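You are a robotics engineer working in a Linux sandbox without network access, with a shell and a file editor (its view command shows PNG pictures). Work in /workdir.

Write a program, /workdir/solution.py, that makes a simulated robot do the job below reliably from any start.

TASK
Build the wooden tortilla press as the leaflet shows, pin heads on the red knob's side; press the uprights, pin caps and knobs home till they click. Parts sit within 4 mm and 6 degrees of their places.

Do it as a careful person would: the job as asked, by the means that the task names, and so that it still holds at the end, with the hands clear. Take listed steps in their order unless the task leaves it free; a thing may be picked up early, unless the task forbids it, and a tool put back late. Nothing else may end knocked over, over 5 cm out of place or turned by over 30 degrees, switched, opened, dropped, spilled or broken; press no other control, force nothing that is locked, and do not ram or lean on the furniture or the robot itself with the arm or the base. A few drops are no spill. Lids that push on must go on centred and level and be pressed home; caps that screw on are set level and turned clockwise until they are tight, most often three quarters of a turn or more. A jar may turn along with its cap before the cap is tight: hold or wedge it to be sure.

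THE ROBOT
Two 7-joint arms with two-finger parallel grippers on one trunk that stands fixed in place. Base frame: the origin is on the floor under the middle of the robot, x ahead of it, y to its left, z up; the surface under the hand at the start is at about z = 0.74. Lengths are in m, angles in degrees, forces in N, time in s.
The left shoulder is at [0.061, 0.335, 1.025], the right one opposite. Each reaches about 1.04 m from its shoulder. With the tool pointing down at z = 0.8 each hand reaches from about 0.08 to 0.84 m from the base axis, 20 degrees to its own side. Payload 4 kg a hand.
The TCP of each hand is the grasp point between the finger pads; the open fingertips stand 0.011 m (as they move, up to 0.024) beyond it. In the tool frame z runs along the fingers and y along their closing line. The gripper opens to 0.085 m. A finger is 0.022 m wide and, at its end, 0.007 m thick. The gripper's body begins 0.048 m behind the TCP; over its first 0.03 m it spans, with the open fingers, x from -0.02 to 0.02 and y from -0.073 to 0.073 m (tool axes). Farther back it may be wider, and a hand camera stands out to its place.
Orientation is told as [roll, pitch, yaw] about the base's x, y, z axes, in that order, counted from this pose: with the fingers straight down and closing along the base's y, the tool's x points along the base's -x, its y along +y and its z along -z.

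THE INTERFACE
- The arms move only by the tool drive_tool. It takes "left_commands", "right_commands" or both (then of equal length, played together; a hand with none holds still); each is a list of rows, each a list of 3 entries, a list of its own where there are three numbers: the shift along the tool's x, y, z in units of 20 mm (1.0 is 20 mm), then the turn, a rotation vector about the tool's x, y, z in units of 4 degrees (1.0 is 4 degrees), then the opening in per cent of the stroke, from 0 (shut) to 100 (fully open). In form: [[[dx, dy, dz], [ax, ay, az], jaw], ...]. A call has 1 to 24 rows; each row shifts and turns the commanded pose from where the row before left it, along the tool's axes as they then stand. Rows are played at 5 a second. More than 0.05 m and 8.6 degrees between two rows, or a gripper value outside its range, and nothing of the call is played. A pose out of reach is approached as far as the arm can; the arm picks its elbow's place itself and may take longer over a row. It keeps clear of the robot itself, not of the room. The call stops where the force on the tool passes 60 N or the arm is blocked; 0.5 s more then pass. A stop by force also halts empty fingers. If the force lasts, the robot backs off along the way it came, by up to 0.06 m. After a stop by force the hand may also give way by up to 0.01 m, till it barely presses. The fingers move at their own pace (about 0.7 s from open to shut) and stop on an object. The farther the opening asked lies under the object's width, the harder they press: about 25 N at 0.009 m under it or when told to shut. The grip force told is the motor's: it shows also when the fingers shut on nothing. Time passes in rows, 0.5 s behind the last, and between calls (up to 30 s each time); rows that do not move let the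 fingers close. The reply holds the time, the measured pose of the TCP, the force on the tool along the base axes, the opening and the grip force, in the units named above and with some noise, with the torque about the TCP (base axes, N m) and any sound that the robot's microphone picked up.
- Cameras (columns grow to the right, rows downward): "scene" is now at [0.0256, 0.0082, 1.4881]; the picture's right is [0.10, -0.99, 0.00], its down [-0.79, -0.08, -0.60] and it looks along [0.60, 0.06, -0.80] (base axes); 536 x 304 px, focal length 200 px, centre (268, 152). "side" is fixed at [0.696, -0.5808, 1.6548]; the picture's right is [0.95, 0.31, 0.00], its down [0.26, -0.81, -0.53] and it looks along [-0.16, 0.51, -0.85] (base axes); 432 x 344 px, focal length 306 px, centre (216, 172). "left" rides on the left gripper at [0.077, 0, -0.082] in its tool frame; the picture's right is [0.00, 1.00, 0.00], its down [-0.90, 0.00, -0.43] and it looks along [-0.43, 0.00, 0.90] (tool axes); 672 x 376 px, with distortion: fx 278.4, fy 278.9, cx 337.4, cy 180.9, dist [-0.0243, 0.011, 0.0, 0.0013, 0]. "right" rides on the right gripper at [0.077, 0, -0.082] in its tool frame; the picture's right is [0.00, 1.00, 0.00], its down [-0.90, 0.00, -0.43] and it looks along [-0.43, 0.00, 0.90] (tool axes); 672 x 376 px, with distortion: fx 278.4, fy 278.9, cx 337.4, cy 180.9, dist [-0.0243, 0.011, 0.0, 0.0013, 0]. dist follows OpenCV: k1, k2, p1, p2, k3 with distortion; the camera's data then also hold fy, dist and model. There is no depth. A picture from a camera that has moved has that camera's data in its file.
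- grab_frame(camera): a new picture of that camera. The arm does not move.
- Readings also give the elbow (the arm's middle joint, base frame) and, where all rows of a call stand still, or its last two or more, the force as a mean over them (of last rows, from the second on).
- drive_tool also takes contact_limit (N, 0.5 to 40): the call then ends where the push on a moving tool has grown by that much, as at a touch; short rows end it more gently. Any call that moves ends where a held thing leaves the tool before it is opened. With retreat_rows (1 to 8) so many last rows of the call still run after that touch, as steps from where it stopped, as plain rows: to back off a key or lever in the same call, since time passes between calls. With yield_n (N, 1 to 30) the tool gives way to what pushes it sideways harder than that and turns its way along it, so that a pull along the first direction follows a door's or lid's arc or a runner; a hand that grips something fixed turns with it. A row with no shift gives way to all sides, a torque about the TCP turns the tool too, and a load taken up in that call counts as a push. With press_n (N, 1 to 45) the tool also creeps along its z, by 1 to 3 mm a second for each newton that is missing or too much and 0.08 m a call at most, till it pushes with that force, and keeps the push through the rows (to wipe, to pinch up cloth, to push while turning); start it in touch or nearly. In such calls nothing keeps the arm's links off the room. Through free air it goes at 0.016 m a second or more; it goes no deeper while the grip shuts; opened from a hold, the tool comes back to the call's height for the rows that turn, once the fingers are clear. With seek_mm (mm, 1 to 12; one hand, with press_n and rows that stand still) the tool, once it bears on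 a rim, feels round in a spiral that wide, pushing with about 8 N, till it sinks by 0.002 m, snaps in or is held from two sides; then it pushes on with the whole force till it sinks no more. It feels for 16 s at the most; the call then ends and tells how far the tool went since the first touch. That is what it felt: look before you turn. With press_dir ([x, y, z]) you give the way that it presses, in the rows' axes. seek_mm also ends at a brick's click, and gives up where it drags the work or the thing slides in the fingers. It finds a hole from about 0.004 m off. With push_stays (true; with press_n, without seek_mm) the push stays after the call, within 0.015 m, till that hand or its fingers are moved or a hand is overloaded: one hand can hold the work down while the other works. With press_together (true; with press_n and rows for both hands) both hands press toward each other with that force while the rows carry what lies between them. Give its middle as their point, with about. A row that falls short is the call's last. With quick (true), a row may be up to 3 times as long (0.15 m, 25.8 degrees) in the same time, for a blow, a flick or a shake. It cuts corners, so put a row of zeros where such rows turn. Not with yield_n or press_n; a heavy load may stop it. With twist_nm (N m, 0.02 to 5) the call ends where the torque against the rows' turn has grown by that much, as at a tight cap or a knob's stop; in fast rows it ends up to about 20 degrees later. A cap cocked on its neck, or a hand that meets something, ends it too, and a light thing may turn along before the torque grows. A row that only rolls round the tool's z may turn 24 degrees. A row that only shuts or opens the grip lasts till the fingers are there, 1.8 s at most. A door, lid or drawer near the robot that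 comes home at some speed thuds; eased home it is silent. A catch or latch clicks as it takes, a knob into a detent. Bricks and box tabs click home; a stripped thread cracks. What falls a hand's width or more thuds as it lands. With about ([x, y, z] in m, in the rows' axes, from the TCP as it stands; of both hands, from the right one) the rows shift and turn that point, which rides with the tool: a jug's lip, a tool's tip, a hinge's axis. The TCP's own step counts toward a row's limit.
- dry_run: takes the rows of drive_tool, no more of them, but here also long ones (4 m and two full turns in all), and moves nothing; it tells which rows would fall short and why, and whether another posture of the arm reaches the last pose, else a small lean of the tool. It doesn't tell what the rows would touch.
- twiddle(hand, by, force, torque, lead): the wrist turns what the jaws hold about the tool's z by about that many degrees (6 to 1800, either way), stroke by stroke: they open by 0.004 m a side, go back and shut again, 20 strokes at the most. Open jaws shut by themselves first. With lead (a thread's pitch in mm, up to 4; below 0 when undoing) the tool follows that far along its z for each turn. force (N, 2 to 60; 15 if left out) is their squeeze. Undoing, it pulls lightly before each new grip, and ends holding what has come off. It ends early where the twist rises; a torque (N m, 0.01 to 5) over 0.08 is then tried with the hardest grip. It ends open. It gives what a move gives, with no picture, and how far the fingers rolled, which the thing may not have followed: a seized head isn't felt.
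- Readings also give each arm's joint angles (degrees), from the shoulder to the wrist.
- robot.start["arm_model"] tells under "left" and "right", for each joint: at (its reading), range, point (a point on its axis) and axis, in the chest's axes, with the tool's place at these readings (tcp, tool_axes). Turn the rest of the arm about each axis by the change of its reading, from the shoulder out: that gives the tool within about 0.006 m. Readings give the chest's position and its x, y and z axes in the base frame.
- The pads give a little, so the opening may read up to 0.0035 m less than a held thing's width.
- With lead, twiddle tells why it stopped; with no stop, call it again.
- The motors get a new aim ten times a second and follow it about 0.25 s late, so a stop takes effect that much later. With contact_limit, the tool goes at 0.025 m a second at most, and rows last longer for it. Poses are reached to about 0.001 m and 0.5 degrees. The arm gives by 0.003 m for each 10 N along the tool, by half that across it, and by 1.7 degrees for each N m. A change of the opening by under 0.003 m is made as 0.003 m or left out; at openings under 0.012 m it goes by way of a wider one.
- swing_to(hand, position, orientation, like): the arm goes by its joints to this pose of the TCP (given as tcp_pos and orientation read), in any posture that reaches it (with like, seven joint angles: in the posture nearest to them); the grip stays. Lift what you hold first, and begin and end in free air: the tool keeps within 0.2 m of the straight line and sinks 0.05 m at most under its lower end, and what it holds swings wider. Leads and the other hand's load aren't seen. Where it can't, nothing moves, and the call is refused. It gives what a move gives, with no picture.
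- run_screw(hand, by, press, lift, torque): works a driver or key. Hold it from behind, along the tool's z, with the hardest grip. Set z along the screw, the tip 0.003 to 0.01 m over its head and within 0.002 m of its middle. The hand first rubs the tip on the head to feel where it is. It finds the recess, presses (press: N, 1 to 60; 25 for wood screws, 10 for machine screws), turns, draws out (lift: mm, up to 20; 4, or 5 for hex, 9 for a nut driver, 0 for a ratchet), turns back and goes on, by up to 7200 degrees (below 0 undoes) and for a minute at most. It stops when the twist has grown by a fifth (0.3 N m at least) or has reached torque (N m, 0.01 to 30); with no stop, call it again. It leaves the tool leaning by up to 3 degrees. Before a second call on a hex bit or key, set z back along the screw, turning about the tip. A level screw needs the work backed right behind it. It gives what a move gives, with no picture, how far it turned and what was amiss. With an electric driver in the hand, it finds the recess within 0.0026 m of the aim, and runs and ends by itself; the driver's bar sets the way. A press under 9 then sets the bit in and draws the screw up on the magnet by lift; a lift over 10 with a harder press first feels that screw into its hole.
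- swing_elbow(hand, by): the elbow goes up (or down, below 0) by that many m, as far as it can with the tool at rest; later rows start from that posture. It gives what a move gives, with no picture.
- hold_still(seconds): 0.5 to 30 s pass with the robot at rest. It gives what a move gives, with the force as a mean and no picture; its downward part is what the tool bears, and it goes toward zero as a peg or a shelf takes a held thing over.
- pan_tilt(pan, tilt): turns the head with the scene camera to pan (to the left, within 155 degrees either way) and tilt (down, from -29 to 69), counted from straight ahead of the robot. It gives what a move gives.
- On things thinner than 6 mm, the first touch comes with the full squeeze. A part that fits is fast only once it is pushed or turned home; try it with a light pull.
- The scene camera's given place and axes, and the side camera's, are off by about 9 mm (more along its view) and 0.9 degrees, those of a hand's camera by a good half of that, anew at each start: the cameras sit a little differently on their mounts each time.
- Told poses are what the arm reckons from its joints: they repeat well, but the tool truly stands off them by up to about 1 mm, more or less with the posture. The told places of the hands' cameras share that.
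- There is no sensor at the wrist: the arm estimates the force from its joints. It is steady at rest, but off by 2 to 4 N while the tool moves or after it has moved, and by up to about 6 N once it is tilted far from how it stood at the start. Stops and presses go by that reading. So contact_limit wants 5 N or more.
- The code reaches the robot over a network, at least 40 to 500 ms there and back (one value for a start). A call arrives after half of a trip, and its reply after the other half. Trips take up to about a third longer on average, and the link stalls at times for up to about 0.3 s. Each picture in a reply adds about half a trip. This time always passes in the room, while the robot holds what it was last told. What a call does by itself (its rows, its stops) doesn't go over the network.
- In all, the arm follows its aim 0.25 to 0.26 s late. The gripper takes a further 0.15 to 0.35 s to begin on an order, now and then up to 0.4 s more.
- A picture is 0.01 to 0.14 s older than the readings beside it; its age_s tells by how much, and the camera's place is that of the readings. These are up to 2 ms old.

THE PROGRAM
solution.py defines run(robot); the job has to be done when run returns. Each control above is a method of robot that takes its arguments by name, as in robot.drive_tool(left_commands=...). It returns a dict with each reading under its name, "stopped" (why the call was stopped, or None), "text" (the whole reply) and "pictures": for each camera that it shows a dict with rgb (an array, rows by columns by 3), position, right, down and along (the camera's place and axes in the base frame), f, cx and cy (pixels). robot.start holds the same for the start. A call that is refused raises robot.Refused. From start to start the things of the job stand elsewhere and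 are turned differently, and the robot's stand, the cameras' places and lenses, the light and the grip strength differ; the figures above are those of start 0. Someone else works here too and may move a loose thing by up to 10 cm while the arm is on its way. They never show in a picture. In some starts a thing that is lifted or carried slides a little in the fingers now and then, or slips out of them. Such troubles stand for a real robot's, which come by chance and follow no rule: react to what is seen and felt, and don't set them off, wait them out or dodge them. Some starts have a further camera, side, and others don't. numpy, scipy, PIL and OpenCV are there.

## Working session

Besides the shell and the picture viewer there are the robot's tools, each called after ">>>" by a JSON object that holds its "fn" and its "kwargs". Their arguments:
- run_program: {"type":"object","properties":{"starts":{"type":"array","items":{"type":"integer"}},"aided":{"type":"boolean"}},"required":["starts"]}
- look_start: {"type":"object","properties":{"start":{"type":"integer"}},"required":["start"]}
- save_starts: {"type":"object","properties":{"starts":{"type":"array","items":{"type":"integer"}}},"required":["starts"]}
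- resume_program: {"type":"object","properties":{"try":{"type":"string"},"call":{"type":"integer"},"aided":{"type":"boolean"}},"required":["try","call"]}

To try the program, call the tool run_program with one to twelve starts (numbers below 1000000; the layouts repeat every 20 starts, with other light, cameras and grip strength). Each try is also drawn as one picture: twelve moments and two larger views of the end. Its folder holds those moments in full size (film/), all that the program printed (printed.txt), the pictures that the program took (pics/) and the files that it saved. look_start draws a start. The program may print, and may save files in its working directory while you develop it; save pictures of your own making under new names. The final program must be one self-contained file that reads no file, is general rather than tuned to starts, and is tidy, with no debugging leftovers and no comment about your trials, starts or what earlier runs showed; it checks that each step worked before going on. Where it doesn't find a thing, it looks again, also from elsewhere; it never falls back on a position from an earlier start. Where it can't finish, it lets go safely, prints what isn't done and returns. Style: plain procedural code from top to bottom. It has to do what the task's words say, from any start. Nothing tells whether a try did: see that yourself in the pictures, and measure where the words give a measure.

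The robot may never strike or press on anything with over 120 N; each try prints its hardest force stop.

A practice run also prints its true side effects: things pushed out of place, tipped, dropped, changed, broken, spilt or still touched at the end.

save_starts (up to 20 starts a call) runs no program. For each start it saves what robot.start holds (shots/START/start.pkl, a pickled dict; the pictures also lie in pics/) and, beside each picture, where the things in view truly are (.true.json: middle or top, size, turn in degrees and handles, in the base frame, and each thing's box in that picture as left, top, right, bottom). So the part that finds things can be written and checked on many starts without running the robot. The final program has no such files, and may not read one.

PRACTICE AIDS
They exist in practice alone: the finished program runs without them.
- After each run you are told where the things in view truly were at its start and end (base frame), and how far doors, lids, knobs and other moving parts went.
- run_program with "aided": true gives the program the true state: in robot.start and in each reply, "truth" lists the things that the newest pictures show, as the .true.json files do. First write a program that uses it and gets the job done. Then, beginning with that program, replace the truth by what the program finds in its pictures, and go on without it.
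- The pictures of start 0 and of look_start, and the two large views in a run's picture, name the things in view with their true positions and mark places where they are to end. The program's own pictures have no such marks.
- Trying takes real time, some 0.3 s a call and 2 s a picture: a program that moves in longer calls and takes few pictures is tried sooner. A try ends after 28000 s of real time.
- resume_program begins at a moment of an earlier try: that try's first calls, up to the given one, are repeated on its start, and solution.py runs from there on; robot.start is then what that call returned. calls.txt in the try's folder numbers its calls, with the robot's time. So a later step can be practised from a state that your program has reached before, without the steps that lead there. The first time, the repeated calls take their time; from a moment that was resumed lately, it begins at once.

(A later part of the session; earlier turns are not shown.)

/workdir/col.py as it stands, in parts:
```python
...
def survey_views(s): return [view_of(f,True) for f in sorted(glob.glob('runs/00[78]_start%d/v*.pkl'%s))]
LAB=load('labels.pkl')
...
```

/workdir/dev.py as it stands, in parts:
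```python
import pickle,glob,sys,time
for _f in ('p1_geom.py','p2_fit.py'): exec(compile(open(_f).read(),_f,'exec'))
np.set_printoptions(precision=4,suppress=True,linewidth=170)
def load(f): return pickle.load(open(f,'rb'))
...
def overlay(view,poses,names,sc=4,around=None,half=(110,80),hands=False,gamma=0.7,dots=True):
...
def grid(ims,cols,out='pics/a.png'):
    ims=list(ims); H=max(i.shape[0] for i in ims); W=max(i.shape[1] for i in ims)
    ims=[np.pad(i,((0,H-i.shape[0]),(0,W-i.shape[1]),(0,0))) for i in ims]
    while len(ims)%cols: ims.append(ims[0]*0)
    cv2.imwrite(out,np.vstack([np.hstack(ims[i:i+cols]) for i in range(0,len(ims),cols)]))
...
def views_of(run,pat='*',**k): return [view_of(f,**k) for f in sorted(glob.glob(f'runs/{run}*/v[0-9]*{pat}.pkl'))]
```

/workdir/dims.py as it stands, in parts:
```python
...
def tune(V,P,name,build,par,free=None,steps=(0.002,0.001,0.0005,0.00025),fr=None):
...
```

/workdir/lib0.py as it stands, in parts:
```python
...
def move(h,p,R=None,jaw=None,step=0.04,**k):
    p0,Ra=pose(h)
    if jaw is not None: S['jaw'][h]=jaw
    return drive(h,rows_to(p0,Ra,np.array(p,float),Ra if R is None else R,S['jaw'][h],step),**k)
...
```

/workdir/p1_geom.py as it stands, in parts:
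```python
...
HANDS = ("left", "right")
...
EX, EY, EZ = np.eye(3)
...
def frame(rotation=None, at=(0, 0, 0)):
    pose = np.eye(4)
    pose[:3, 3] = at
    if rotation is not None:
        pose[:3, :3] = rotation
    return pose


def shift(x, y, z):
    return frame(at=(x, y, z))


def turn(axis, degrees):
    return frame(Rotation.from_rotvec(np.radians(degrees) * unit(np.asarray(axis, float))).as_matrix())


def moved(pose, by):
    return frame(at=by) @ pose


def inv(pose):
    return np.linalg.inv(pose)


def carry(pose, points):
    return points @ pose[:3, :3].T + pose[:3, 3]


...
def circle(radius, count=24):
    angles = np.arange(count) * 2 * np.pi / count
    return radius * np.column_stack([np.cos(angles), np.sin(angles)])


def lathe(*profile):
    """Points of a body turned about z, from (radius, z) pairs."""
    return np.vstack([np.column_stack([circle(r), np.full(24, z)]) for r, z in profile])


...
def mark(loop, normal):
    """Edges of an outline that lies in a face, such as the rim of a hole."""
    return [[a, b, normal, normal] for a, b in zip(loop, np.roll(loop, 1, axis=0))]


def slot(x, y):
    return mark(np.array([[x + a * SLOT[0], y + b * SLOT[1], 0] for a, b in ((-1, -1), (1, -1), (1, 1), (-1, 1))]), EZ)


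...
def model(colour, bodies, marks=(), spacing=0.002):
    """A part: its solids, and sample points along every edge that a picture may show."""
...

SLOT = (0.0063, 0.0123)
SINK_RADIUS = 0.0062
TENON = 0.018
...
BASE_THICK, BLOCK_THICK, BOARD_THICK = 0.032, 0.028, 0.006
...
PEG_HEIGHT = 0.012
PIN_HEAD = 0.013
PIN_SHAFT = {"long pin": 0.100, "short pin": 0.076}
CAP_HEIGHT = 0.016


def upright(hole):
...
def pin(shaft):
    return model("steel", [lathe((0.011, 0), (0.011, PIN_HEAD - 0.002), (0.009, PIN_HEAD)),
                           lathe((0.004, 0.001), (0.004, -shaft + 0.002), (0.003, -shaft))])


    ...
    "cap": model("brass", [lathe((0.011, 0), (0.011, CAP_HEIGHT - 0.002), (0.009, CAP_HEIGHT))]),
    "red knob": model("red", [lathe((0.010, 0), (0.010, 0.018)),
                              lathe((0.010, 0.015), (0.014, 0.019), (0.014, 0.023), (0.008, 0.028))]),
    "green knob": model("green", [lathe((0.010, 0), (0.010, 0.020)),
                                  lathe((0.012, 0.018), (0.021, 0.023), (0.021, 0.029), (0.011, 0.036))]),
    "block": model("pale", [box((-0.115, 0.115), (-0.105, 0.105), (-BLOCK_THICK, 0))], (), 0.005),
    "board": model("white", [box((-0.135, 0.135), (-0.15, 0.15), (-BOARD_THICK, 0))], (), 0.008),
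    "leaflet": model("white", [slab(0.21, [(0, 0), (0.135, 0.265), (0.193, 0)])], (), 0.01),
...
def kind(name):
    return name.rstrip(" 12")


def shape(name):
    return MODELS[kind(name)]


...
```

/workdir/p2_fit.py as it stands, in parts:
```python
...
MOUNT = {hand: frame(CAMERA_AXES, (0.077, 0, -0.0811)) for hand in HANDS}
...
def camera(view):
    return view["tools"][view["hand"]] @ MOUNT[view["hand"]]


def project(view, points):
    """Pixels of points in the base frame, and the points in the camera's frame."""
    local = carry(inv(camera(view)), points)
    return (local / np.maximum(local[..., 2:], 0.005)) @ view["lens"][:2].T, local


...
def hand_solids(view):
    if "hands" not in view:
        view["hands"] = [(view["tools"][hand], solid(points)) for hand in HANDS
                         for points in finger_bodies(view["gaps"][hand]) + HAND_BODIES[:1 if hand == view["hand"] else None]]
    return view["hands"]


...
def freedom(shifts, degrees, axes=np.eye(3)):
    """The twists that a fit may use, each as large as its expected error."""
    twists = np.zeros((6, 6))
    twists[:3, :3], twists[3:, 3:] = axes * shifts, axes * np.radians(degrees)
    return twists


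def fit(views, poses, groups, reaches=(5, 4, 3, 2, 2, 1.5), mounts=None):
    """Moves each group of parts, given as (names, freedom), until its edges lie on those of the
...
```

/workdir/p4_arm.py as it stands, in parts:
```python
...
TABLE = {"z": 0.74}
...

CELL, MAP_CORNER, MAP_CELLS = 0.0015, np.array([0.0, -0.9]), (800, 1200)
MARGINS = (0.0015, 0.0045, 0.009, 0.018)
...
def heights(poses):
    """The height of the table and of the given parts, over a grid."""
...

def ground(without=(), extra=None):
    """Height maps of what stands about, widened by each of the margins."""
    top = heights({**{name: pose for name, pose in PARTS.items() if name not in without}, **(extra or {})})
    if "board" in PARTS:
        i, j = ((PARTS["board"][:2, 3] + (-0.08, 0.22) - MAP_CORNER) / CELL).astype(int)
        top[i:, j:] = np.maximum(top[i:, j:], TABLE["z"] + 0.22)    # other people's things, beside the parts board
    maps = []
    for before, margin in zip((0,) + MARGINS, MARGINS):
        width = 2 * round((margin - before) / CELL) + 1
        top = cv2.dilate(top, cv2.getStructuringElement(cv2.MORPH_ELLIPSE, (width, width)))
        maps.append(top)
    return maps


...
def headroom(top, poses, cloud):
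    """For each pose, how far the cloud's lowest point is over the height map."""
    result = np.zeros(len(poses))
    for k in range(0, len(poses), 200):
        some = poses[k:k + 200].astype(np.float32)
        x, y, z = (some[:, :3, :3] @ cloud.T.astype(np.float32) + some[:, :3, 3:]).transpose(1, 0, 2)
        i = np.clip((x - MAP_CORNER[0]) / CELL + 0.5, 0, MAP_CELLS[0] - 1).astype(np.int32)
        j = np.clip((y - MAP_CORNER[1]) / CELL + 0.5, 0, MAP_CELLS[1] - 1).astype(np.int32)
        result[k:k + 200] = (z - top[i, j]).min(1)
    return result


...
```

View /workdir/pics/a.png

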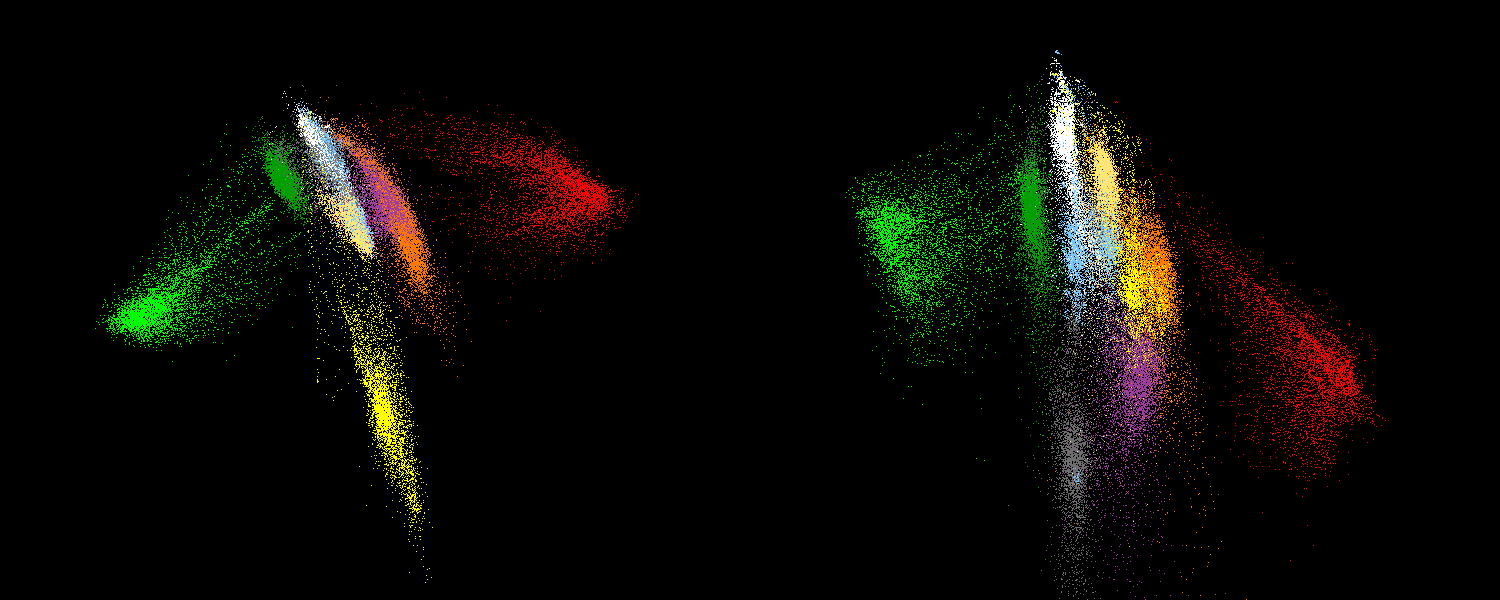

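```bash
cd /workdir && python3 - <<'EOF'
import numpy as np,cv2
D=np.load('/workdir/colours.npy'); x=np.log((D[:,:3]+8)/(D[:,3:6]+8)); c=D[:,6].astype(int)
a=x[:,0]-x[:,1]; b=x[:,2]-x[:,1]
f=np.column_stack([a,a+b,x[:,1]])
CL=['table','wood','dark','pale','white','brass','steel','red','green','hand']
for k,n in enumerate(CL):
    g=f[c==k]; g=g[np.random.default_rng(0).permutation(len(g))[:8000]]
    em=cv2.ml.EM_create(); em.setClustersNumber(3); em.setCovarianceMatrixType(cv2.ml.EM_COV_MAT_DIAGONAL); em.trainEM(g)
    print(n,np.median(g,0).round(2),(np.ptp(np.percentile(g,[10,90],axis=0),axis=0)/2.56).round(3))
    for w,m,cv in zip(em.getWeights()[0],em.getMeans(),em.getCovs()): print('    ',round(w,2),m.round(2),np.sqrt(np.diag(cv)).round(3))
EOF
cat > t4.py <<'EOF'
exec(open('col.py').read().split("if __name__")[0])
ims=[]
for s,i in ((3,5),(13,4),(10,4),(9,2)):
    P,M,T=LAB[s]; MOUNT.update(M); v=survey_views(s)[i]
    im=v['rgb'][:,:,::-1].astype(np.uint8).copy()
    for a,b,_,_ in shape('leaflet')['solids'][0]['edges']:
        pts=carry(P['leaflet'],np.linspace(a,b,40)); px,l=project(v,pts)
        for p in px[l[:,2]>.02]: cv2.circle(im,tuple(int(x) for x in p),1,(255,0,255),-1)
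    ims.append(im)
grid(ims,2)
EOF
python3 t4.py
```

```text
table [ 0.  0. -0.] [0.034 0.034 0.197]
     0.45 [ 0.02  0.02 -0.1 ] [0.041 0.037 0.25 ]
     0.5 [-0.   -0.    0.02] [0.018 0.019 0.079]
     0.05 [ 0.07  0.09 -0.23] [0.078 0.094 0.551]
wood [ 0.51  0.36 -0.32] [0.095 0.074 0.341]
     0.65 [ 0.53  0.35 -0.35] [0.049 0.061 0.176]
     0.15 [ 0.55  0.28 -0.95] [0.122 0.11  0.348]
     0.2 [0.36 0.41 0.02] [0.075 0.044 0.219]
dark [ 0.44  0.38 -0.94] [0.08  0.078 0.27 ]
     0.14 [ 0.41  0.41 -0.71] [0.065 0.024 0.125]
     0.55 [ 0.47  0.38 -0.95] [0.047 0.042 0.154]
     0.31 [ 0.36  0.27 -1.15] [0.096 0.104 0.459]
pale [0.31 0.18 0.14] [0.037 0.036 0.215]
     0.65 [0.32 0.18 0.18] [0.025 0.029 0.108]
     0.32 [ 0.3   0.16 -0.07] [0.054 0.041 0.25 ]
     0.03 [ 0.33  0.11 -0.93] [0.117 0.118 0.29 ]
white [0.15 0.28 0.38] [0.041 0.023 0.286]
     0.2 [ 0.21  0.26 -0.06] [0.038 0.023 0.18 ]
     0.72 [0.14 0.28 0.43] [0.026 0.018 0.134]
     0.08 [ 0.18  0.28 -0.02] [0.085 0.08  0.528]
brass [ 0.43 -0.31 -0.36] [0.104 0.172 0.409]
     0.52 [ 0.47 -0.37 -0.49] [0.056 0.098 0.152]
     0.12 [0.19 0.05 0.49] [0.065 0.217 0.168]
     0.35 [ 0.4  -0.22 -0.13] [0.051 0.12  0.271]
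steel [ 0.22  0.27 -0.17] [0.074 0.06  0.262]
     0.44 [ 0.31  0.19 -0.19] [0.046 0.039 0.161]
     0.17 [0.18 0.32 0.3 ] [0.054 0.027 0.318]
     0.39 [ 0.19  0.29 -0.25] [0.028 0.027 0.274]
red [ 1.18  1.15 -0.86] [0.188 0.174 0.308]
     0.4 [ 1.11  1.08 -0.87] [0.086 0.093 0.278]
     0.43 [ 1.29  1.25 -0.93] [0.069 0.058 0.158]
     0.17 [ 0.8   0.81 -0.42] [0.17  0.174 0.411]
green [-0.51 -0.93 -0.13] [0.175 0.277 0.222]
     0.37 [-0.62 -1.08 -0.11] [0.05  0.064 0.137]
     0.23 [-0.21 -0.43 -0.06] [0.124 0.22  0.285]
     0.39 [-0.48 -0.88 -0.25] [0.064 0.098 0.234]
hand [ 0.19  0.26 -1.2 ] [0.08  0.069 0.673]
     0.12 [ 0.27  0.25 -0.09] [0.036 0.02  0.16 ]
     0.69 [ 0.18  0.27 -1.32] [0.044 0.049 0.381]
     0.19 [ 0.16  0.17 -0.15] [0.189 0.15  0.546]
```

View /workdir/pics/a.png

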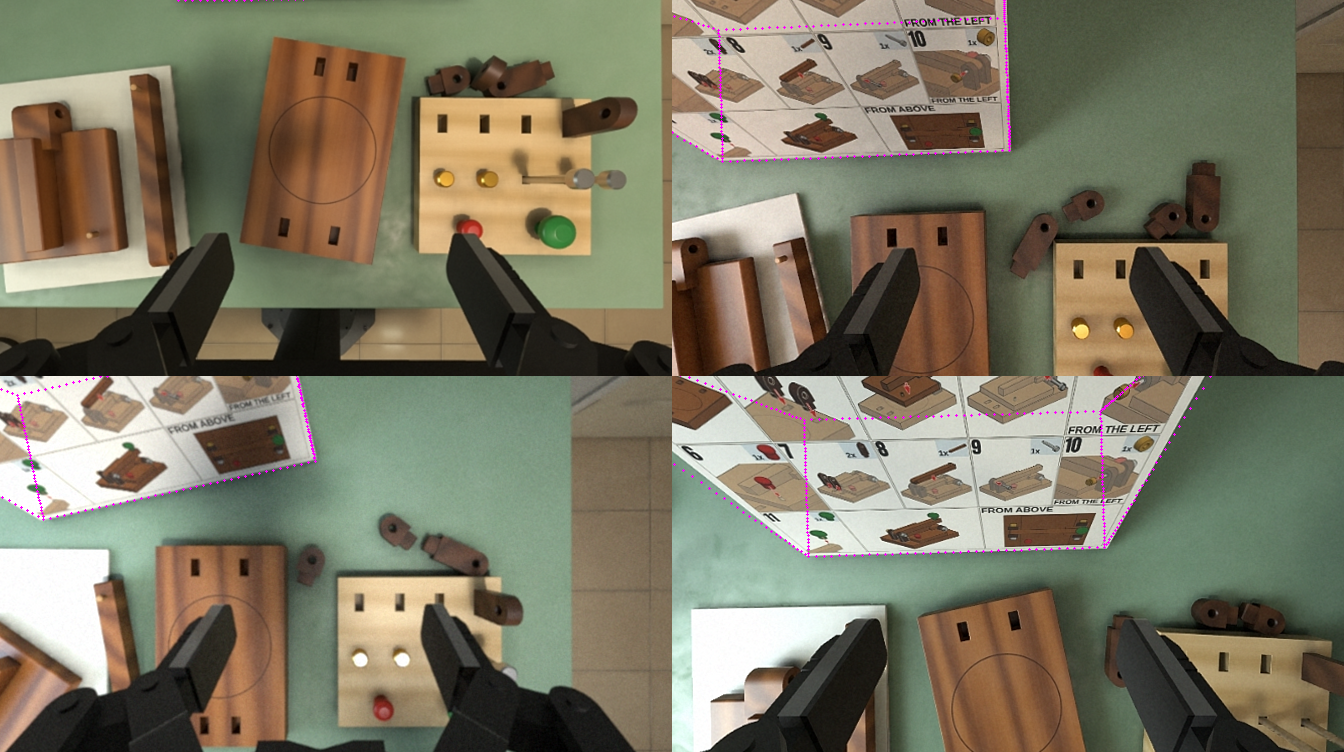

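```bash
cd /workdir && cat > p3_find.py <<'EOF'


# ---------------------------------------------------------------- finding parts

# Shades of each material, as middle and spread of log(r / g), log(r * b / g ** 2) and log(g),
# all counted from the table's own green.
SHADES = {
    "table": [((0.01, 0.01, -0.1), (0.035, 0.035, 0.35)), ((0.07, 0.12, 0.2), (0.025, 0.04, 0.15))],
    "wood": [((0.52, 0.34, -0.45), (0.06, 0.07, 0.3)), ((0.36, 0.40, 0.0), (0.06, 0.045, 0.2))],
    "dark": [((0.45, 0.38, -1.0), (0.06, 0.06, 0.22)), ((0.36, 0.38, -0.7), (0.05, 0.04, 0.15))],
    "pale": [((0.31, 0.17, 0.05), (0.04, 0.04, 0.25))],
    "white": [((0.16, 0.28, 0.3), (0.035, 0.03, 0.22))],
    "brass": [((0.44, -0.32, -0.3), (0.07, 0.12, 0.35)), ((0.2, -0.05, 0.5), (0.07, 0.1, 0.17))],
    "steel": [((0.19, 0.29, -0.1), (0.04, 0.04, 0.4))],
    "red": [((1.1, 1.08, -0.8), (0.17, 0.16, 0.4))],
    "green": [((-0.52, -0.92, -0.15), (0.12, 0.2, 0.35))],
}
MATERIALS = list(SHADES)
SEARCH_CORNER, SEARCH_SIZE = np.array([0.15, -0.75]), np.array([0.95, 1.55])
SOCKETS = [shift(x, 0.07, 0) for x in (-0.085, -0.028, 0.028, 0.085)]
PIN_HOLES = [shift(x, -0.005, -0.022) for x in (0.028, 0.085)]
RESTING = {"cheek": (turn(EY, 90), turn(EX, 90), np.eye(4)), "post": (turn(EY, 90), turn(EX, 90), np.eye(4)),
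           "lever": (np.eye(4), turn(EY, 90), turn(EY, -90)), "cap": (np.eye(4), turn(EX, 90), turn(EX, 180)),
           "red knob": (np.eye(4), turn(EX, 78), turn(EX, 180)), "green knob": (np.eye(4), turn(EX, 65), turn(EX, 180)),
           "long pin": (turn(EX, 86),), "short pin": (turn(EX, 85),)}
GREEN = {}      # hand: the table's colour as its camera last saw it


def likeness(view):
    """For each material, how well each pixel suits it, from 0 to 1."""
    if "likeness" not in view:
        logs = np.log(cv2.GaussianBlur(view["rgb"], (0, 0), 0.8) + 8)
        tint = np.dstack([logs[..., 0] - logs[..., 1], logs[..., 0] + logs[..., 2] - 2 * logs[..., 1], logs[..., 1]])
        green = tint[(tint[..., 0] < -0.05) & (tint[..., 0] > -0.35) & (tint[..., 1] < -0.12) & (tint[..., 2] > 3.9)]
        if len(green) > 0.06 * tint[..., 0].size or view["hand"] not in GREEN:
            GREEN[view["hand"]] = np.median(green, axis=0) if len(green) else np.median(tint, axis=(0, 1))
        tint -= GREEN[view["hand"]]
        off = [np.min([(((tint - np.float32(middle)) / np.float32(spread)) ** 2).sum(2) for middle, spread in shades], axis=0)
               for shades in SHADES.values()]
        view["likeness"] = (1 / (1 + (np.array(off) / 10) ** 2)).astype(np.float16)
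    return view["likeness"]


def paint(canvas, view, corners, value):
    pixels, local = project(view, corners)
    if local[:, 2].max() > 0.02:
        cv2.fillConvexPoly(canvas, cv2.convexHull(np.clip(pixels, -9999, 9999).round().astype(np.int32)), value)


def expected(view, poses):
    """The material that each pixel should show, as far as things are known; -1 where it tells nothing."""
    canvas = np.full(view["rgb"].shape[:2], -1 if "outline" in TABLE else 0, np.int16)
    if "outline" in TABLE:
        outline = TABLE["outline"]
        rim = np.linspace(outline, np.roll(outline, 1, axis=0), 30).reshape(-1, 3)
        ahead = project(view, rim)[1][:, 2] > 0.03
        if ahead.any():
            paint(canvas, view, rim[ahead], 0)
    for name in sorted(poses, key=lambda n: (n != "leaflet", carry(poses[n], shape(n)["middle"])[2])):
        for body in shape(name)["solids"]:
            paint(canvas, view, carry(poses[name], body["corners"]), -1 if name == "leaflet" else MATERIALS.index(shape(name)["colour"]))
    for pose, body in hand_solids(view):
        paint(canvas, view, carry(pose, body["corners"]), -1)
    return canvas


def evidence(view, colour, poses):
    """For each pixel, how much better the colour explains it than what is known; and whether it tells at all."""
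    known, like = expected(view, poses), likeness(view)
    lead = like[MATERIALS.index(colour)].astype(np.float32) - np.take_along_axis(like, np.maximum(known, 0)[None], 0)[0]
    return np.dstack([lead * (known >= 0), known >= 0]).astype(np.float32)


def from_above(views, maps, corner, cells, cell, levels):
    """The mean of the views' maps over a level grid, taken at each of the heights."""
    total = 0
    for view, image in zip(views, maps):
        lens = view["lens"] @ inv(camera(view))[:3]
        for z in levels:
            warp = lens @ [[0, cell, corner[0]], [cell, 0, corner[1]], [0, 0, z], [0, 0, 1]]
            ahead = warp[2, 0] * np.arange(cells[1]) + warp[2, 1] * np.arange(cells[0])[:, None] + warp[2, 2] > 0.03
            total = total + ahead[..., None] * cv2.warpPerspective(image, warp, (cells[1], cells[0]),
                                                                   flags=cv2.INTER_LINEAR | cv2.WARP_INVERSE_MAP)
    return total[..., 0] / (total[..., 1] + 0.3 * len(levels))


def find_table(views):
    """Notes the outline of the green top."""
    TABLE.pop("outline", None)
    maps = [np.dstack([likeness(view)[0] * (expected(view, {}) == 0), expected(view, {}) == 0]).astype(np.float32) for view in views]
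    green = from_above(views, maps, SEARCH_CORNER, (SEARCH_SIZE / 0.004).astype(int), 0.004, [TABLE["z"]]) > 0.4
    green = cv2.morphologyEx(green.astype(np.uint8), cv2.MORPH_OPEN, np.ones((5, 5)))
    hull = cv2.convexHull(np.argwhere(green).astype(np.int32))[:, 0] * 0.004 + SEARCH_CORNER
    TABLE["outline"] = np.column_stack([hull, np.full(len(hull), TABLE["z"])])


def footprint(name, pose, cell):
    """A template of what the part covers from above, about its middle, with a rim that counts against it."""
    half = int(np.linalg.norm(shape(name)["size"]) / 2 / cell) + 4
    mask = np.zeros((2 * half + 1, 2 * half + 1), np.uint8)
    for body in shape(name)["solids"]:
        cells = ((body["corners"] - shape(name)["middle"]) @ pose[:2, :3].T / cell + half)[:, ::-1]
        cv2.fillConvexPoly(mask, cv2.convexHull((cells * 16).round().astype(np.int32)), 1, shift=4)
    return (1.3 * mask - 0.3 * cv2.dilate(mask, np.ones((5, 5)))).astype(np.float32) / mask.sum()


def guesses(name, views, maps, top, zone, count):
    """Poses in which the part would rest on something and cover the most of its colour."""
    part, found = shape(name), []
    cell = 0.004 if part["size"][:2].min() > 0.1 else 0.0025
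    corner, cells = zone[0], np.ceil((zone[1] - zone[0]) / cell).astype(int)
    for rest in RESTING.get(kind(name), [np.eye(4)]):
        corners = (part["corners"] - part["middle"]) @ rest[:3, :3].T
        under, height = -corners[:, 2].min(), np.ptp(corners[:, 2])
        plain = part["colour"] in ("brass", "red", "green") and abs(rest[2, 2]) > 0.99
        yaws = np.linspace(0, 360, 1 if plain else int(np.clip(np.ptp(corners[:, :2]) * 450, 24, 120)), endpoint=False)
        turned = [turn(EZ, yaw) @ rest for yaw in yaws]
        for level in TABLE["z"] + np.array([0.002, 0.03, 0.055][:1 if cell > 0.003 and name != "plate" else 3]):
            shares = np.array([0.0] if name == "leaflet" else [0.3] if name == "plate" else [0.3, 0.6, 0.9])
            lead = from_above(views, maps, corner, cells, cell, level + height * shares).astype(np.float32)
            spots = corner + cell * np.indices(cells).transpose(1, 2, 0)
            support = cv2.medianBlur(height_at(top, spots), 5)
            if not (np.abs(support - level) < 0.016).any():
                continue
            scores = np.array([cv2.filter2D(lead, -1, footprint(name, pose, cell), borderType=cv2.BORDER_CONSTANT) for pose in turned])
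            scores *= np.abs(support - level) < 0.016
            for _ in range(count):
                k, i, j = np.unravel_index(scores.argmax(), scores.shape)
                if scores[k, i, j] < 0.08:
                    break
                place = frame(at=np.append(spots[i, j], support[i, j] + under))
                found.append((scores[k, i, j] * np.prod(part["size"]) ** 0, place @ turned[k] @ frame(at=-part["middle"])))
                near = np.abs((yaws - yaws[k] + 180) % 360 - 180) < 22
                scores[near, max(i - 4, 0):i + 5, max(j - 4, 0):j + 5] = 0
    return [pose for _, pose in sorted(found, key=lambda f: -f[0])[:2 * count]]


def seats(name, poses):
    """Poses in which the part would stand in the socket block."""
    if "block" not in poses:
        return []
    if name in PIN_SHAFT:
        return [poses["block"] @ hole @ shift(0, 0, PIN_SHAFT[name]) for hole in PIN_HOLES]
    return [poses["block"] @ socket for socket in SOCKETS] if kind(name) in ("cheek", "post") else []


def coverage(name, pose, views, maps):
    """The mean evidence for the part's colour inside its outline."""
    total = np.zeros(2)
    for view, image in zip(views, maps):
        mask = np.zeros(image.shape[:2], np.uint8)
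        for body in shape(name)["solids"]:
            paint(mask, view, carry(pose, body["corners"]), 1)
        total += image[mask > 0].sum(0)
    return total[0] / (total[1] + 30)


def slack(name, pose):
    """How far a part that was found by its colour may yet have to move."""
    if name == "lever":
        return freedom((0.004, 0.005, 0.002), (1, 5, 2), pose[:3, :3])
    if shape(name)["size"][:2].min() > 0.1:
        return freedom((0.005, 0.005, 0.001), (0.3, 0.3, 3))
    return freedom((0.004, 0.004, 0.001), (1.5, 1.5, 8))


def search(names, views, poses, zone, reaches=(5, 4, 3, 2, 1.5, 1.5), count=8):
    """The best find of any one of the named parts within the zone: its quality, name and pose."""
    best, top = (0, None, None), heights(poses)
    for name in {kind(n): n for n in names[::-1]}.values():
        maps = [evidence(view, shape(name)["colour"], poses) for view in views]
        for pose in seats(name, poses) + guesses(name, views, maps, top, zone, count):
            if name == "leaflet":
                return 1, name, pose
            fitted, found = fit(views, {**poses, name: pose}, [([name], slack(name, pose))], reaches)
            share, hits = found[name]
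            quality = share * hits / (hits + 10) * np.clip(0.4 + 2 * coverage(name, fitted[name], views, maps), 0, 1)
            best = max(best, (quality, name, fitted[name]), key=lambda b: b[0])
    return best
EOF
python3 - <<'EOF'
s=open('/workdir/p4_arm.py').read()
a=s.index("CELL, MAP_CORNER"); b=s.index("def ground(")
blk=s[a:b]
s=s.replace("""    result = np.zeros(len(poses))
    for k in range(0, len(poses), 200):
        some = poses[k:k + 200].astype(np.float32)
        x, y, z = (some[:, :3, :3] @ cloud.T.astype(np.float32) + some[:, :3, 3:]).transpose(1, 0, 2)
        i = np.clip((x - MAP_CORNER[0]) / CELL + 0.5, 0, MAP_CELLS[0] - 1).astype(np.int32)
        j = np.clip((y - MAP_CORNER[1]) / CELL + 0.5, 0, MAP_CELLS[1] - 1).astype(np.int32)
        result[k:k + 200] = (z - top[i, j]).min(1)
    return result
""","""    result = np.zeros(len(poses))
    for k in range(0, len(poses), 200):
        some = poses[k:k + 200].astype(np.float32)
        points = (some[:, :3, :3] @ cloud.T.astype(np.float32) + some[:, :3, 3:]).transpose(0, 2, 1)
        result[k:k + 200] = (points[..., 2] - height_at(top, points)).min(1)
    return result
""")
s=s.replace("def ground(","""def height_at(top, points):
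    i, j = (np.clip((points[..., k] - MAP_CORNER[k]) / CELL + 0.5, 0, MAP_CELLS[k] - 1).astype(np.int32) for k in (0, 1))
    return top[i, j]


def ground(""")
open('/workdir/p4_arm.py','w').write(s)
s=open('/workdir/dev.py').read()
s=s.replace("('p1_geom.py','p2_fit.py')","('p1_geom.py','p2_fit.py','p3_find.py','p4_arm.py')+tuple(sorted(glob.glob('p5_*.py')))")
open('/workdir/dev.py','w').write(s)
EOF
cat > t5.py <<'EOF'
exec(open('col.py').read().split("if __name__")[0])
M0={h:MOUNT[h].copy() for h in HANDS}
def err(n,p,L):
    best=(9,0)
    for m in L:
        if kind(m)!=kind(n): continue
        d=np.linalg.norm(carry(p,shape(n)['middle'])-carry(L[m],shape(n)['middle']))
        ax=2 if kind(n) in('cheek','post','cap','red knob','green knob','long pin','short pin') else 1
        c=p[:3,ax]@L[m][:3,ax]
        if n=='board': c=abs(c)
        best=min(best,(d,np.degrees(np.arccos(np.clip(c,-1,1)))))
    return best
for s in map(int,sys.argv[1:]):
    L,M,T=LAB[s]; MOUNT.update({h:M0[h].copy() for h in HANDS}); GREEN.clear(); V=survey_views(s); t0=time.time()
    find_table(V); P={}; zone=np.array([SEARCH_CORNER,SEARCH_CORNER+SEARCH_SIZE]); msg=[]
    def do(names,zone,**k):
        names=list(names)
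        while names:
            q,n,p=search(names,V,P,zone,**k)
            if n is None: msg.append('MISS '+str(names)); break
            P[n]=p; names.remove(n); Q[n]=q
    Q={}
    do(['base'],zone,reaches=(10,8,6,4,3,2),count=2); do(['block'],zone,reaches=(10,8,6,4,3,2),count=2)
    for re in ((10,8,6,5,4,3),(3,2,2,1.5)):
        P,q=fit(V,P,[([n],freedom((.004,.004,0),(0,0,1))) for n in P],re,mounts=freedom((.004,)*3,(.6,)*3))
    do(['leaflet'],np.array([P['base'][:2,3]+(.2,-.25),P['base'][:2,3]+(.5,.25)]),count=1)
    for n in('plate','lever','board'): do([n],zone,count=3)
    zone[1,1]=P['board'][1,3]+.18
    t1=time.time()
    for g in (['cheek 1','cheek 2','post 1','post 2'],['long pin','short pin'],['cap 1','cap 2'],['red knob'],['green knob']): do(g,zone)
    for n in P:
        d,a=err(n,P[n],L); msg.append(('%s %.2f'%(n[:2]+n[-1],Q[n]))+(' !!%d/%d'%(d*1000,a) if d>.008 or a>8 else ''))
    print(s,'%.0f+%.0fs'%(t1-t0,time.time()-t1),' | '.join(msg),flush=True)
    pickle.dump((P,dict(MOUNT)),open('found%d.pkl'%s,'wb'))
EOF
python3 t5.py 0 1
```

```text
Traceback (most recent call last):
  File "/workdir/t5.py", line 28, in <module>
    zone[1,1]=P['board'][1,3]+.18
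              ~^^^^^^^^^
KeyError: 'board'
```

```bash
cd /workdir && python3 - <<'EOF'
s=open('p3_find.py').read()
s=s.replace("""        for level in TABLE["z"] + np.array([0.002, 0.03, 0.055][:1 if cell > 0.003 and name != "plate" else 3]):""","""        for level in TABLE["z"] + np.array([0.002, 0.03, 0.055]):""")
s=s.replace("""    best, top = (0, None, None), heights(poses)
""","""    best, top = (0, None, None), heights({} if names[0] in FLOORED else poses)
""")
s=s.replace("GREEN = {} ","FLOORED = (\"base\", \"block\", \"board\", \"leaflet\")\nGREEN = {} ")
s=s.replace(" * np.prod(part[\"size\"]) ** 0","")
open('p3_find.py','w').write(s)
s=open('t5.py').read()
s=s.replace("for n in('plate','lever','board')","for n in('board','plate','lever')")
open('t5.py','w').write(s)
EOF
export OMP_NUM_THREADS=1 OPENBLAS_NUM_THREADS=1; python3 t5.py 0 1 2 > o1.txt 2>&1 & OMP_NUM_THREADS=1 OPENBLAS_NUM_THREADS=1 python3 t5.py 3 4 5 >o2.txt 2>&1; wait; cat o1.txt o2.txt
```

```text
0 41+82s bae 0.67 | blk 0.40 | let 1.00 !!7/180 | bod 0.55 | ple 0.76 | ler 0.96 | po1 0.91 | ch1 0.90 | po2 0.87 | ch2 0.84 | shn 0.50 | lon 0.21 !!574/85 | ca1 0.89 | ca2 0.75 !!2/179 | reb 0.85 | grb 0.86
1 37+72s bae 0.45 | blk 0.46 !!2/179 | let 1.00 !!6/178 | bod 0.75 | ple 0.58 | ler 0.79 !!5/179 | ch1 0.82 | po1 0.79 | po2 0.77 | ch2 0.72 | lon 0.31 !!504/88 | shn 0.25 !!555/87 | ca1 0.79 | ca2 0.77 | reb 0.72 | grb 0.66
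2 40+63s bae 0.50 | blk 0.34 !!2/179 | let 1.00 !!43/163 | bod 0.65 | ple 0.74 | ler 0.86 | po1 0.89 | po2 0.86 | ch1 0.82 | ch2 0.78 | lon 0.47 !!577/86 | shn 0.23 !!539/85 | ca1 0.86 | ca2 0.85 | reb 0.90 | grb 0.87
3 41+79s bae 0.48 | blk 0.39 | let 1.00 !!4/179 | bod 0.86 | ple 0.78 | ler 0.95 | po1 0.89 | ch1 0.76 | po2 0.67 | ch2 0.61 | shn 0.47 | lon 0.31 !!228/85 | ca1 0.81 | ca2 0.74 | reb 0.68 | grb 0.65
4 38+63s bae 0.26 | blk 0.80 | let 1.00 !!4/179 | bod 0.58 | ple 0.54 | ler 0.64 !!11/179 | po1 0.71 | po2 0.69 | ch1 0.65 | ch2 0.65 | shn 0.65 | lon 0.27 !!225/84 | ca1 0.49 !!1/179 | ca2 0.36 !!1/179 | reb 0.42 !!4/77 | grb 0.53
5 39+68s bae 0.52 !!9/0 | blk 0.77 !!9/0 | let 1.00 !!13/178 | bod 0.76 !!8/0 | ple 0.68 !!9/0 | ler 0.90 !!9/1 | po1 0.93 !!9/0 | po2 0.87 !!9/1 | ch1 0.84 !!9/0 | ch2 0.78 !!9/0 | shn 0.59 !!8/0 | lon 0.42 !!339/86 | ca1 0.73 !!9/0 | ca2 0.72 !!9/0 | reb 0.80 !!9/0 | grb 0.70 !!9/1
```

```bash
cd /workdir && cat > t3.py <<'EOF'
exec(open('dims.py').read())
V=views_of('006',use_axes=True); P,M=load('cal7.pkl'); MOUNT.update(M)
del P['leaflet']
fr=freedom((.002,.002,0),(1,1,0))
def near(n,d): return [v for v in V if np.linalg.norm(camera(v)[:3,3]-carry(P[n],shape(n)['middle']))<d]
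for n in ('long pin','short pin'):
    tot={'long pin':.113,'short pin':.089}[n]
    P[n]=moved(P[n],(0,0,0.746+tot-P[n][2,3]))
    def b(head,r,sr,ch): return model("steel",[lathe((r,-head),(r,-ch),(r-ch,0)),lathe((sr,-head+.001),(sr,-tot))])
    p,P=tune(near(n,.25),P,n,b,dict(head=.014,r=.011,sr=.0045,ch=.0015),fr=fr,steps=(.001,.0005,.00025))
def b(r0,z0,r1,z1,z2,r3,z3): return model("green",[lathe((r0,0),(r0,z0+.001)),lathe((r0,z0),(r1,z1),(r1,z2),(r3,z3))])
p,P=tune(near('green knob',.25),P,'green knob',b,dict(r0=.011,z0=.018,r1=.021,z1=.023,z2=.029,r3=.011,z3=.0355),fr=freedom((.002,.002,0),(0,0,0)),steps=(.002,.001,.0005))
p,P=tune(near('red knob',.25),P,'red knob',b,dict(r0=.010,z0=.015,r1=.014,z1=.019,z2=.023,r3=.008,z3=.0275),fr=freedom((.002,.002,0),(0,0,0)),steps=(.001,.0005))
g=lambda t:[v for v in V if t in v['file']]
mid=lambda n: carry(P[n],shape(n)['middle'])
L=[(g('_red')[0],mid('red knob')),(g('_gre')[0],mid('green knob')),(g('_cap')[0],mid('cap 1')),(g('_pin')[0],mid('short pin')+(0,0,.02)),(g('_pin')[1],mid('short pin')+(0,0,.02)),(g('_pin')[1],mid('long pin')+(0,0,.03))]
grid([overlay(v,P,P,4,c,(60,56)) for v,c in L],3)
EOF
time python3 t3.py
```

```text
long pin 0.513 {'head': 14.0, 'r': 11.0, 'sr': 4.5, 'ch': 1.5}
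long pin 0.663 {'head': 14.0, 'r': 11.0, 'sr': 5.0, 'ch': 1.5}
long pin 0.663 {'head': 14.0, 'r': 11.0, 'sr': 5.0, 'ch': 1.5}
short pin 0.531 {'head': 14.0, 'r': 11.0, 'sr': 4.5, 'ch': 2.5}
short pin 0.685 {'head': 14.0, 'r': 11.0, 'sr': 5.0, 'ch': 2.0}
short pin 0.699 {'head': 13.75, 'r': 11.0, 'sr': 4.75, 'ch': 2.0}
green knob 0.452 {'r0': 11.0, 'z0': 20.0, 'r1': 21.0, 'z1': 21.0, 'z2': 27.0, 'r3': 11.0, 'z3': 35.5}
green knob 0.478 {'r0': 10.0, 'z0': 20.0, 'r1': 21.0, 'z1': 21.0, 'z2': 27.0, 'r3': 11.0, 'z3': 35.5}
green knob 0.495 {'r0': 10.5, 'z0': 21.0, 'r1': 21.0, 'z1': 20.5, 'z2': 27.0, 'r3': 11.5, 'z3': 35.5}
red knob 0.506 {'r0': 11.0, 'z0': 15.0, 'r1': 14.0, 'z1': 19.0, 'z2': 22.0, 'r3': 8.0, 'z3': 27.5}
red knob 0.561 {'r0': 10.5, 'z0': 15.0, 'r1': 14.0, 'z1': 19.0, 'z2': 22.0, 'r3': 7.5, 'z3': 27.5}
real	0m15.904s
user	0m15.353s
sys	0m0.263s
```

View /workdir/pics/a.png

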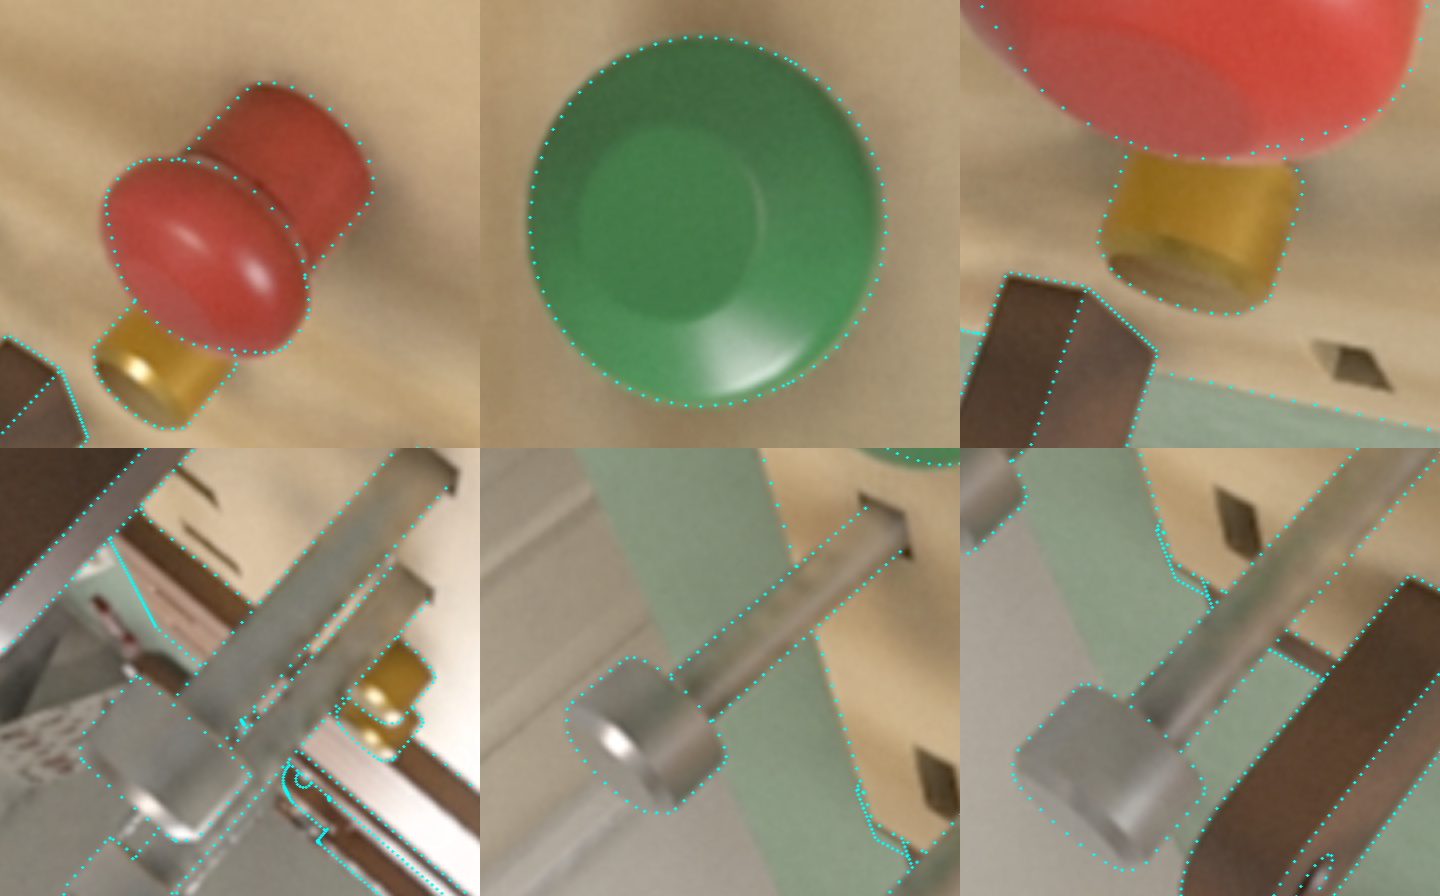

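```bash
cd /workdir && python3 - <<'EOF'
s=open('p1_geom.py').read()
s=s.replace("PIN_HEAD = 0.013","PIN_HEAD = 0.014").replace('{"long pin": 0.100, "short pin": 0.076}','{"long pin": 0.099, "short pin": 0.075}')
s=s.replace("lathe((0.004, 0.001), (0.004, -shaft + 0.002), (0.003, -shaft))","lathe((0.005, 0.001), (0.005, -shaft + 0.002), (0.0035, -shaft))")
s=s.replace("""[lathe((0.010, 0), (0.010, 0.018)),
                              lathe((0.010, 0.015), (0.014, 0.019), (0.014, 0.023), (0.008, 0.028))]""","""[lathe((0.0105, 0), (0.0105, 0.017)),
                              lathe((0.0105, 0.015), (0.014, 0.019), (0.014, 0.0225), (0.008, 0.0275))]""")
s=s.replace("""[lathe((0.010, 0), (0.010, 0.020)),
                                  lathe((0.012, 0.018), (0.021, 0.023), (0.021, 0.029), (0.011, 0.036))]""","""[lathe((0.0105, 0), (0.0105, 0.020)),
                                  lathe((0.0105, 0.017), (0.0208, 0.022), (0.0208, 0.027), (0.0115, 0.0355))]""")
s=s.replace("""def slot(x, y):
    return mark(np.array([[x + a * SLOT[0], y + b * SLOT[1], 0] for a, b in ((-1, -1), (1, -1), (1, 1), (-1, 1))]), EZ)
""","""def slot(x, y, half=(0.0063, 0.0123)):
    return mark(np.array([[x + a * half[0], y + b * half[1], 0] for a, b in ((-1, -1), (1, -1), (1, 1), (-1, 1))]), EZ)
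""").replace("SLOT = (0.0063, 0.0123)\n","")
s=s.replace("""(-BLOCK_THICK, 0))], (), 0.005),""","""(-BLOCK_THICK, 0))],
                   [e for x in SOCKET_X for e in slot(x, SOCKET_Y, (0.0067, 0.0127))], 0.005),""")
s=s.replace("CAP_HEIGHT = 0.016\n","CAP_HEIGHT = 0.016\nSOCKET_X, SOCKET_Y = (-0.085, -0.028, 0.028, 0.085), 0.07\n")
open('p1_geom.py','w').write(s)
s=open('p3_find.py').read()
s=s.replace("SOCKETS = [shift(x, 0.07, 0) for x in (-0.085, -0.028, 0.028, 0.085)]","SOCKETS = [shift(x, SOCKET_Y, 0) for x in SOCKET_X]").replace("for x in (0.028, 0.085)]","for x in SOCKET_X[2:]]")
open('p3_find.py','w').write(s)
EOF
OMP_NUM_THREADS=1 OPENBLAS_NUM_THREADS=1 python3 -m cProfile -s tottime t5.py 0 | head -24 | cut -c1-200
```

```text
0 31+70s bae 0.67 | blk 0.47 | let 1.00 !!7/180 | bod 0.56 | ple 0.76 | ler 0.96 | po1 0.92 | ch1 0.91 | po2 0.88 | ch2 0.85 | shn 0.47 | lon 0.18 !!575/84 | ca1 0.89 | ca2 0.78 !!2/179 | reb 0.87 | g
         5794527 function calls (5779873 primitive calls) in 103.041 seconds

   Ordered by: internal time

   ncalls  tottime  percall  cumtime  percall filename:lineno(function)
     4414   59.747    0.014   59.747    0.014 {filter2D}
     2310   10.367    0.004   10.367    0.004 {warpPerspective}
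      133    5.120    0.038   15.705    0.118 p3_find.py:75(from_above)
     9192    2.894    0.000    5.299    0.001 p2_fit.py:44(hidden)
     5572    2.481    0.000    5.193    0.001 p2_fit.py:81(match_edges)
     6262    1.821    0.000    1.821    0.000 {built-in method numpy.array}
     6085    1.579    0.000    1.579    0.000 {method 'argmax' of 'numpy.ndarray' objects}
    88224    1.529    0.000    1.529    0.000 {method 'reduce' of 'numpy.ufunc' objects}
       20    1.199    0.060   82.996    4.150 p3_find.py:108(guesses)
   209825    1.098    0.000    1.098    0.000 p1_geom.py:49(carry)
     4414    1.081    0.000    2.331    0.001 p3_find.py:98(footprint)
      254    0.974    0.004   14.962    0.059 p2_fit.py:110(fit)
    16722    0.897    0.000    0.897    0.000 {remap}
      252    0.834    0.003    1.255    0.005 p3_find.py:148(coverage)
     4596    0.570    0.000    7.248    0.002 p2_fit.py:65(visible_edges)
    28557    0.559    0.000    1.117    0.000 _linalg.py:557(inv)
      126    0.546    0.004    1.098    0.009 p3_find.py:30(likeness)
    34426    0.491    0.000    1.168    0.000 _linalg.py:2623(norm)
```

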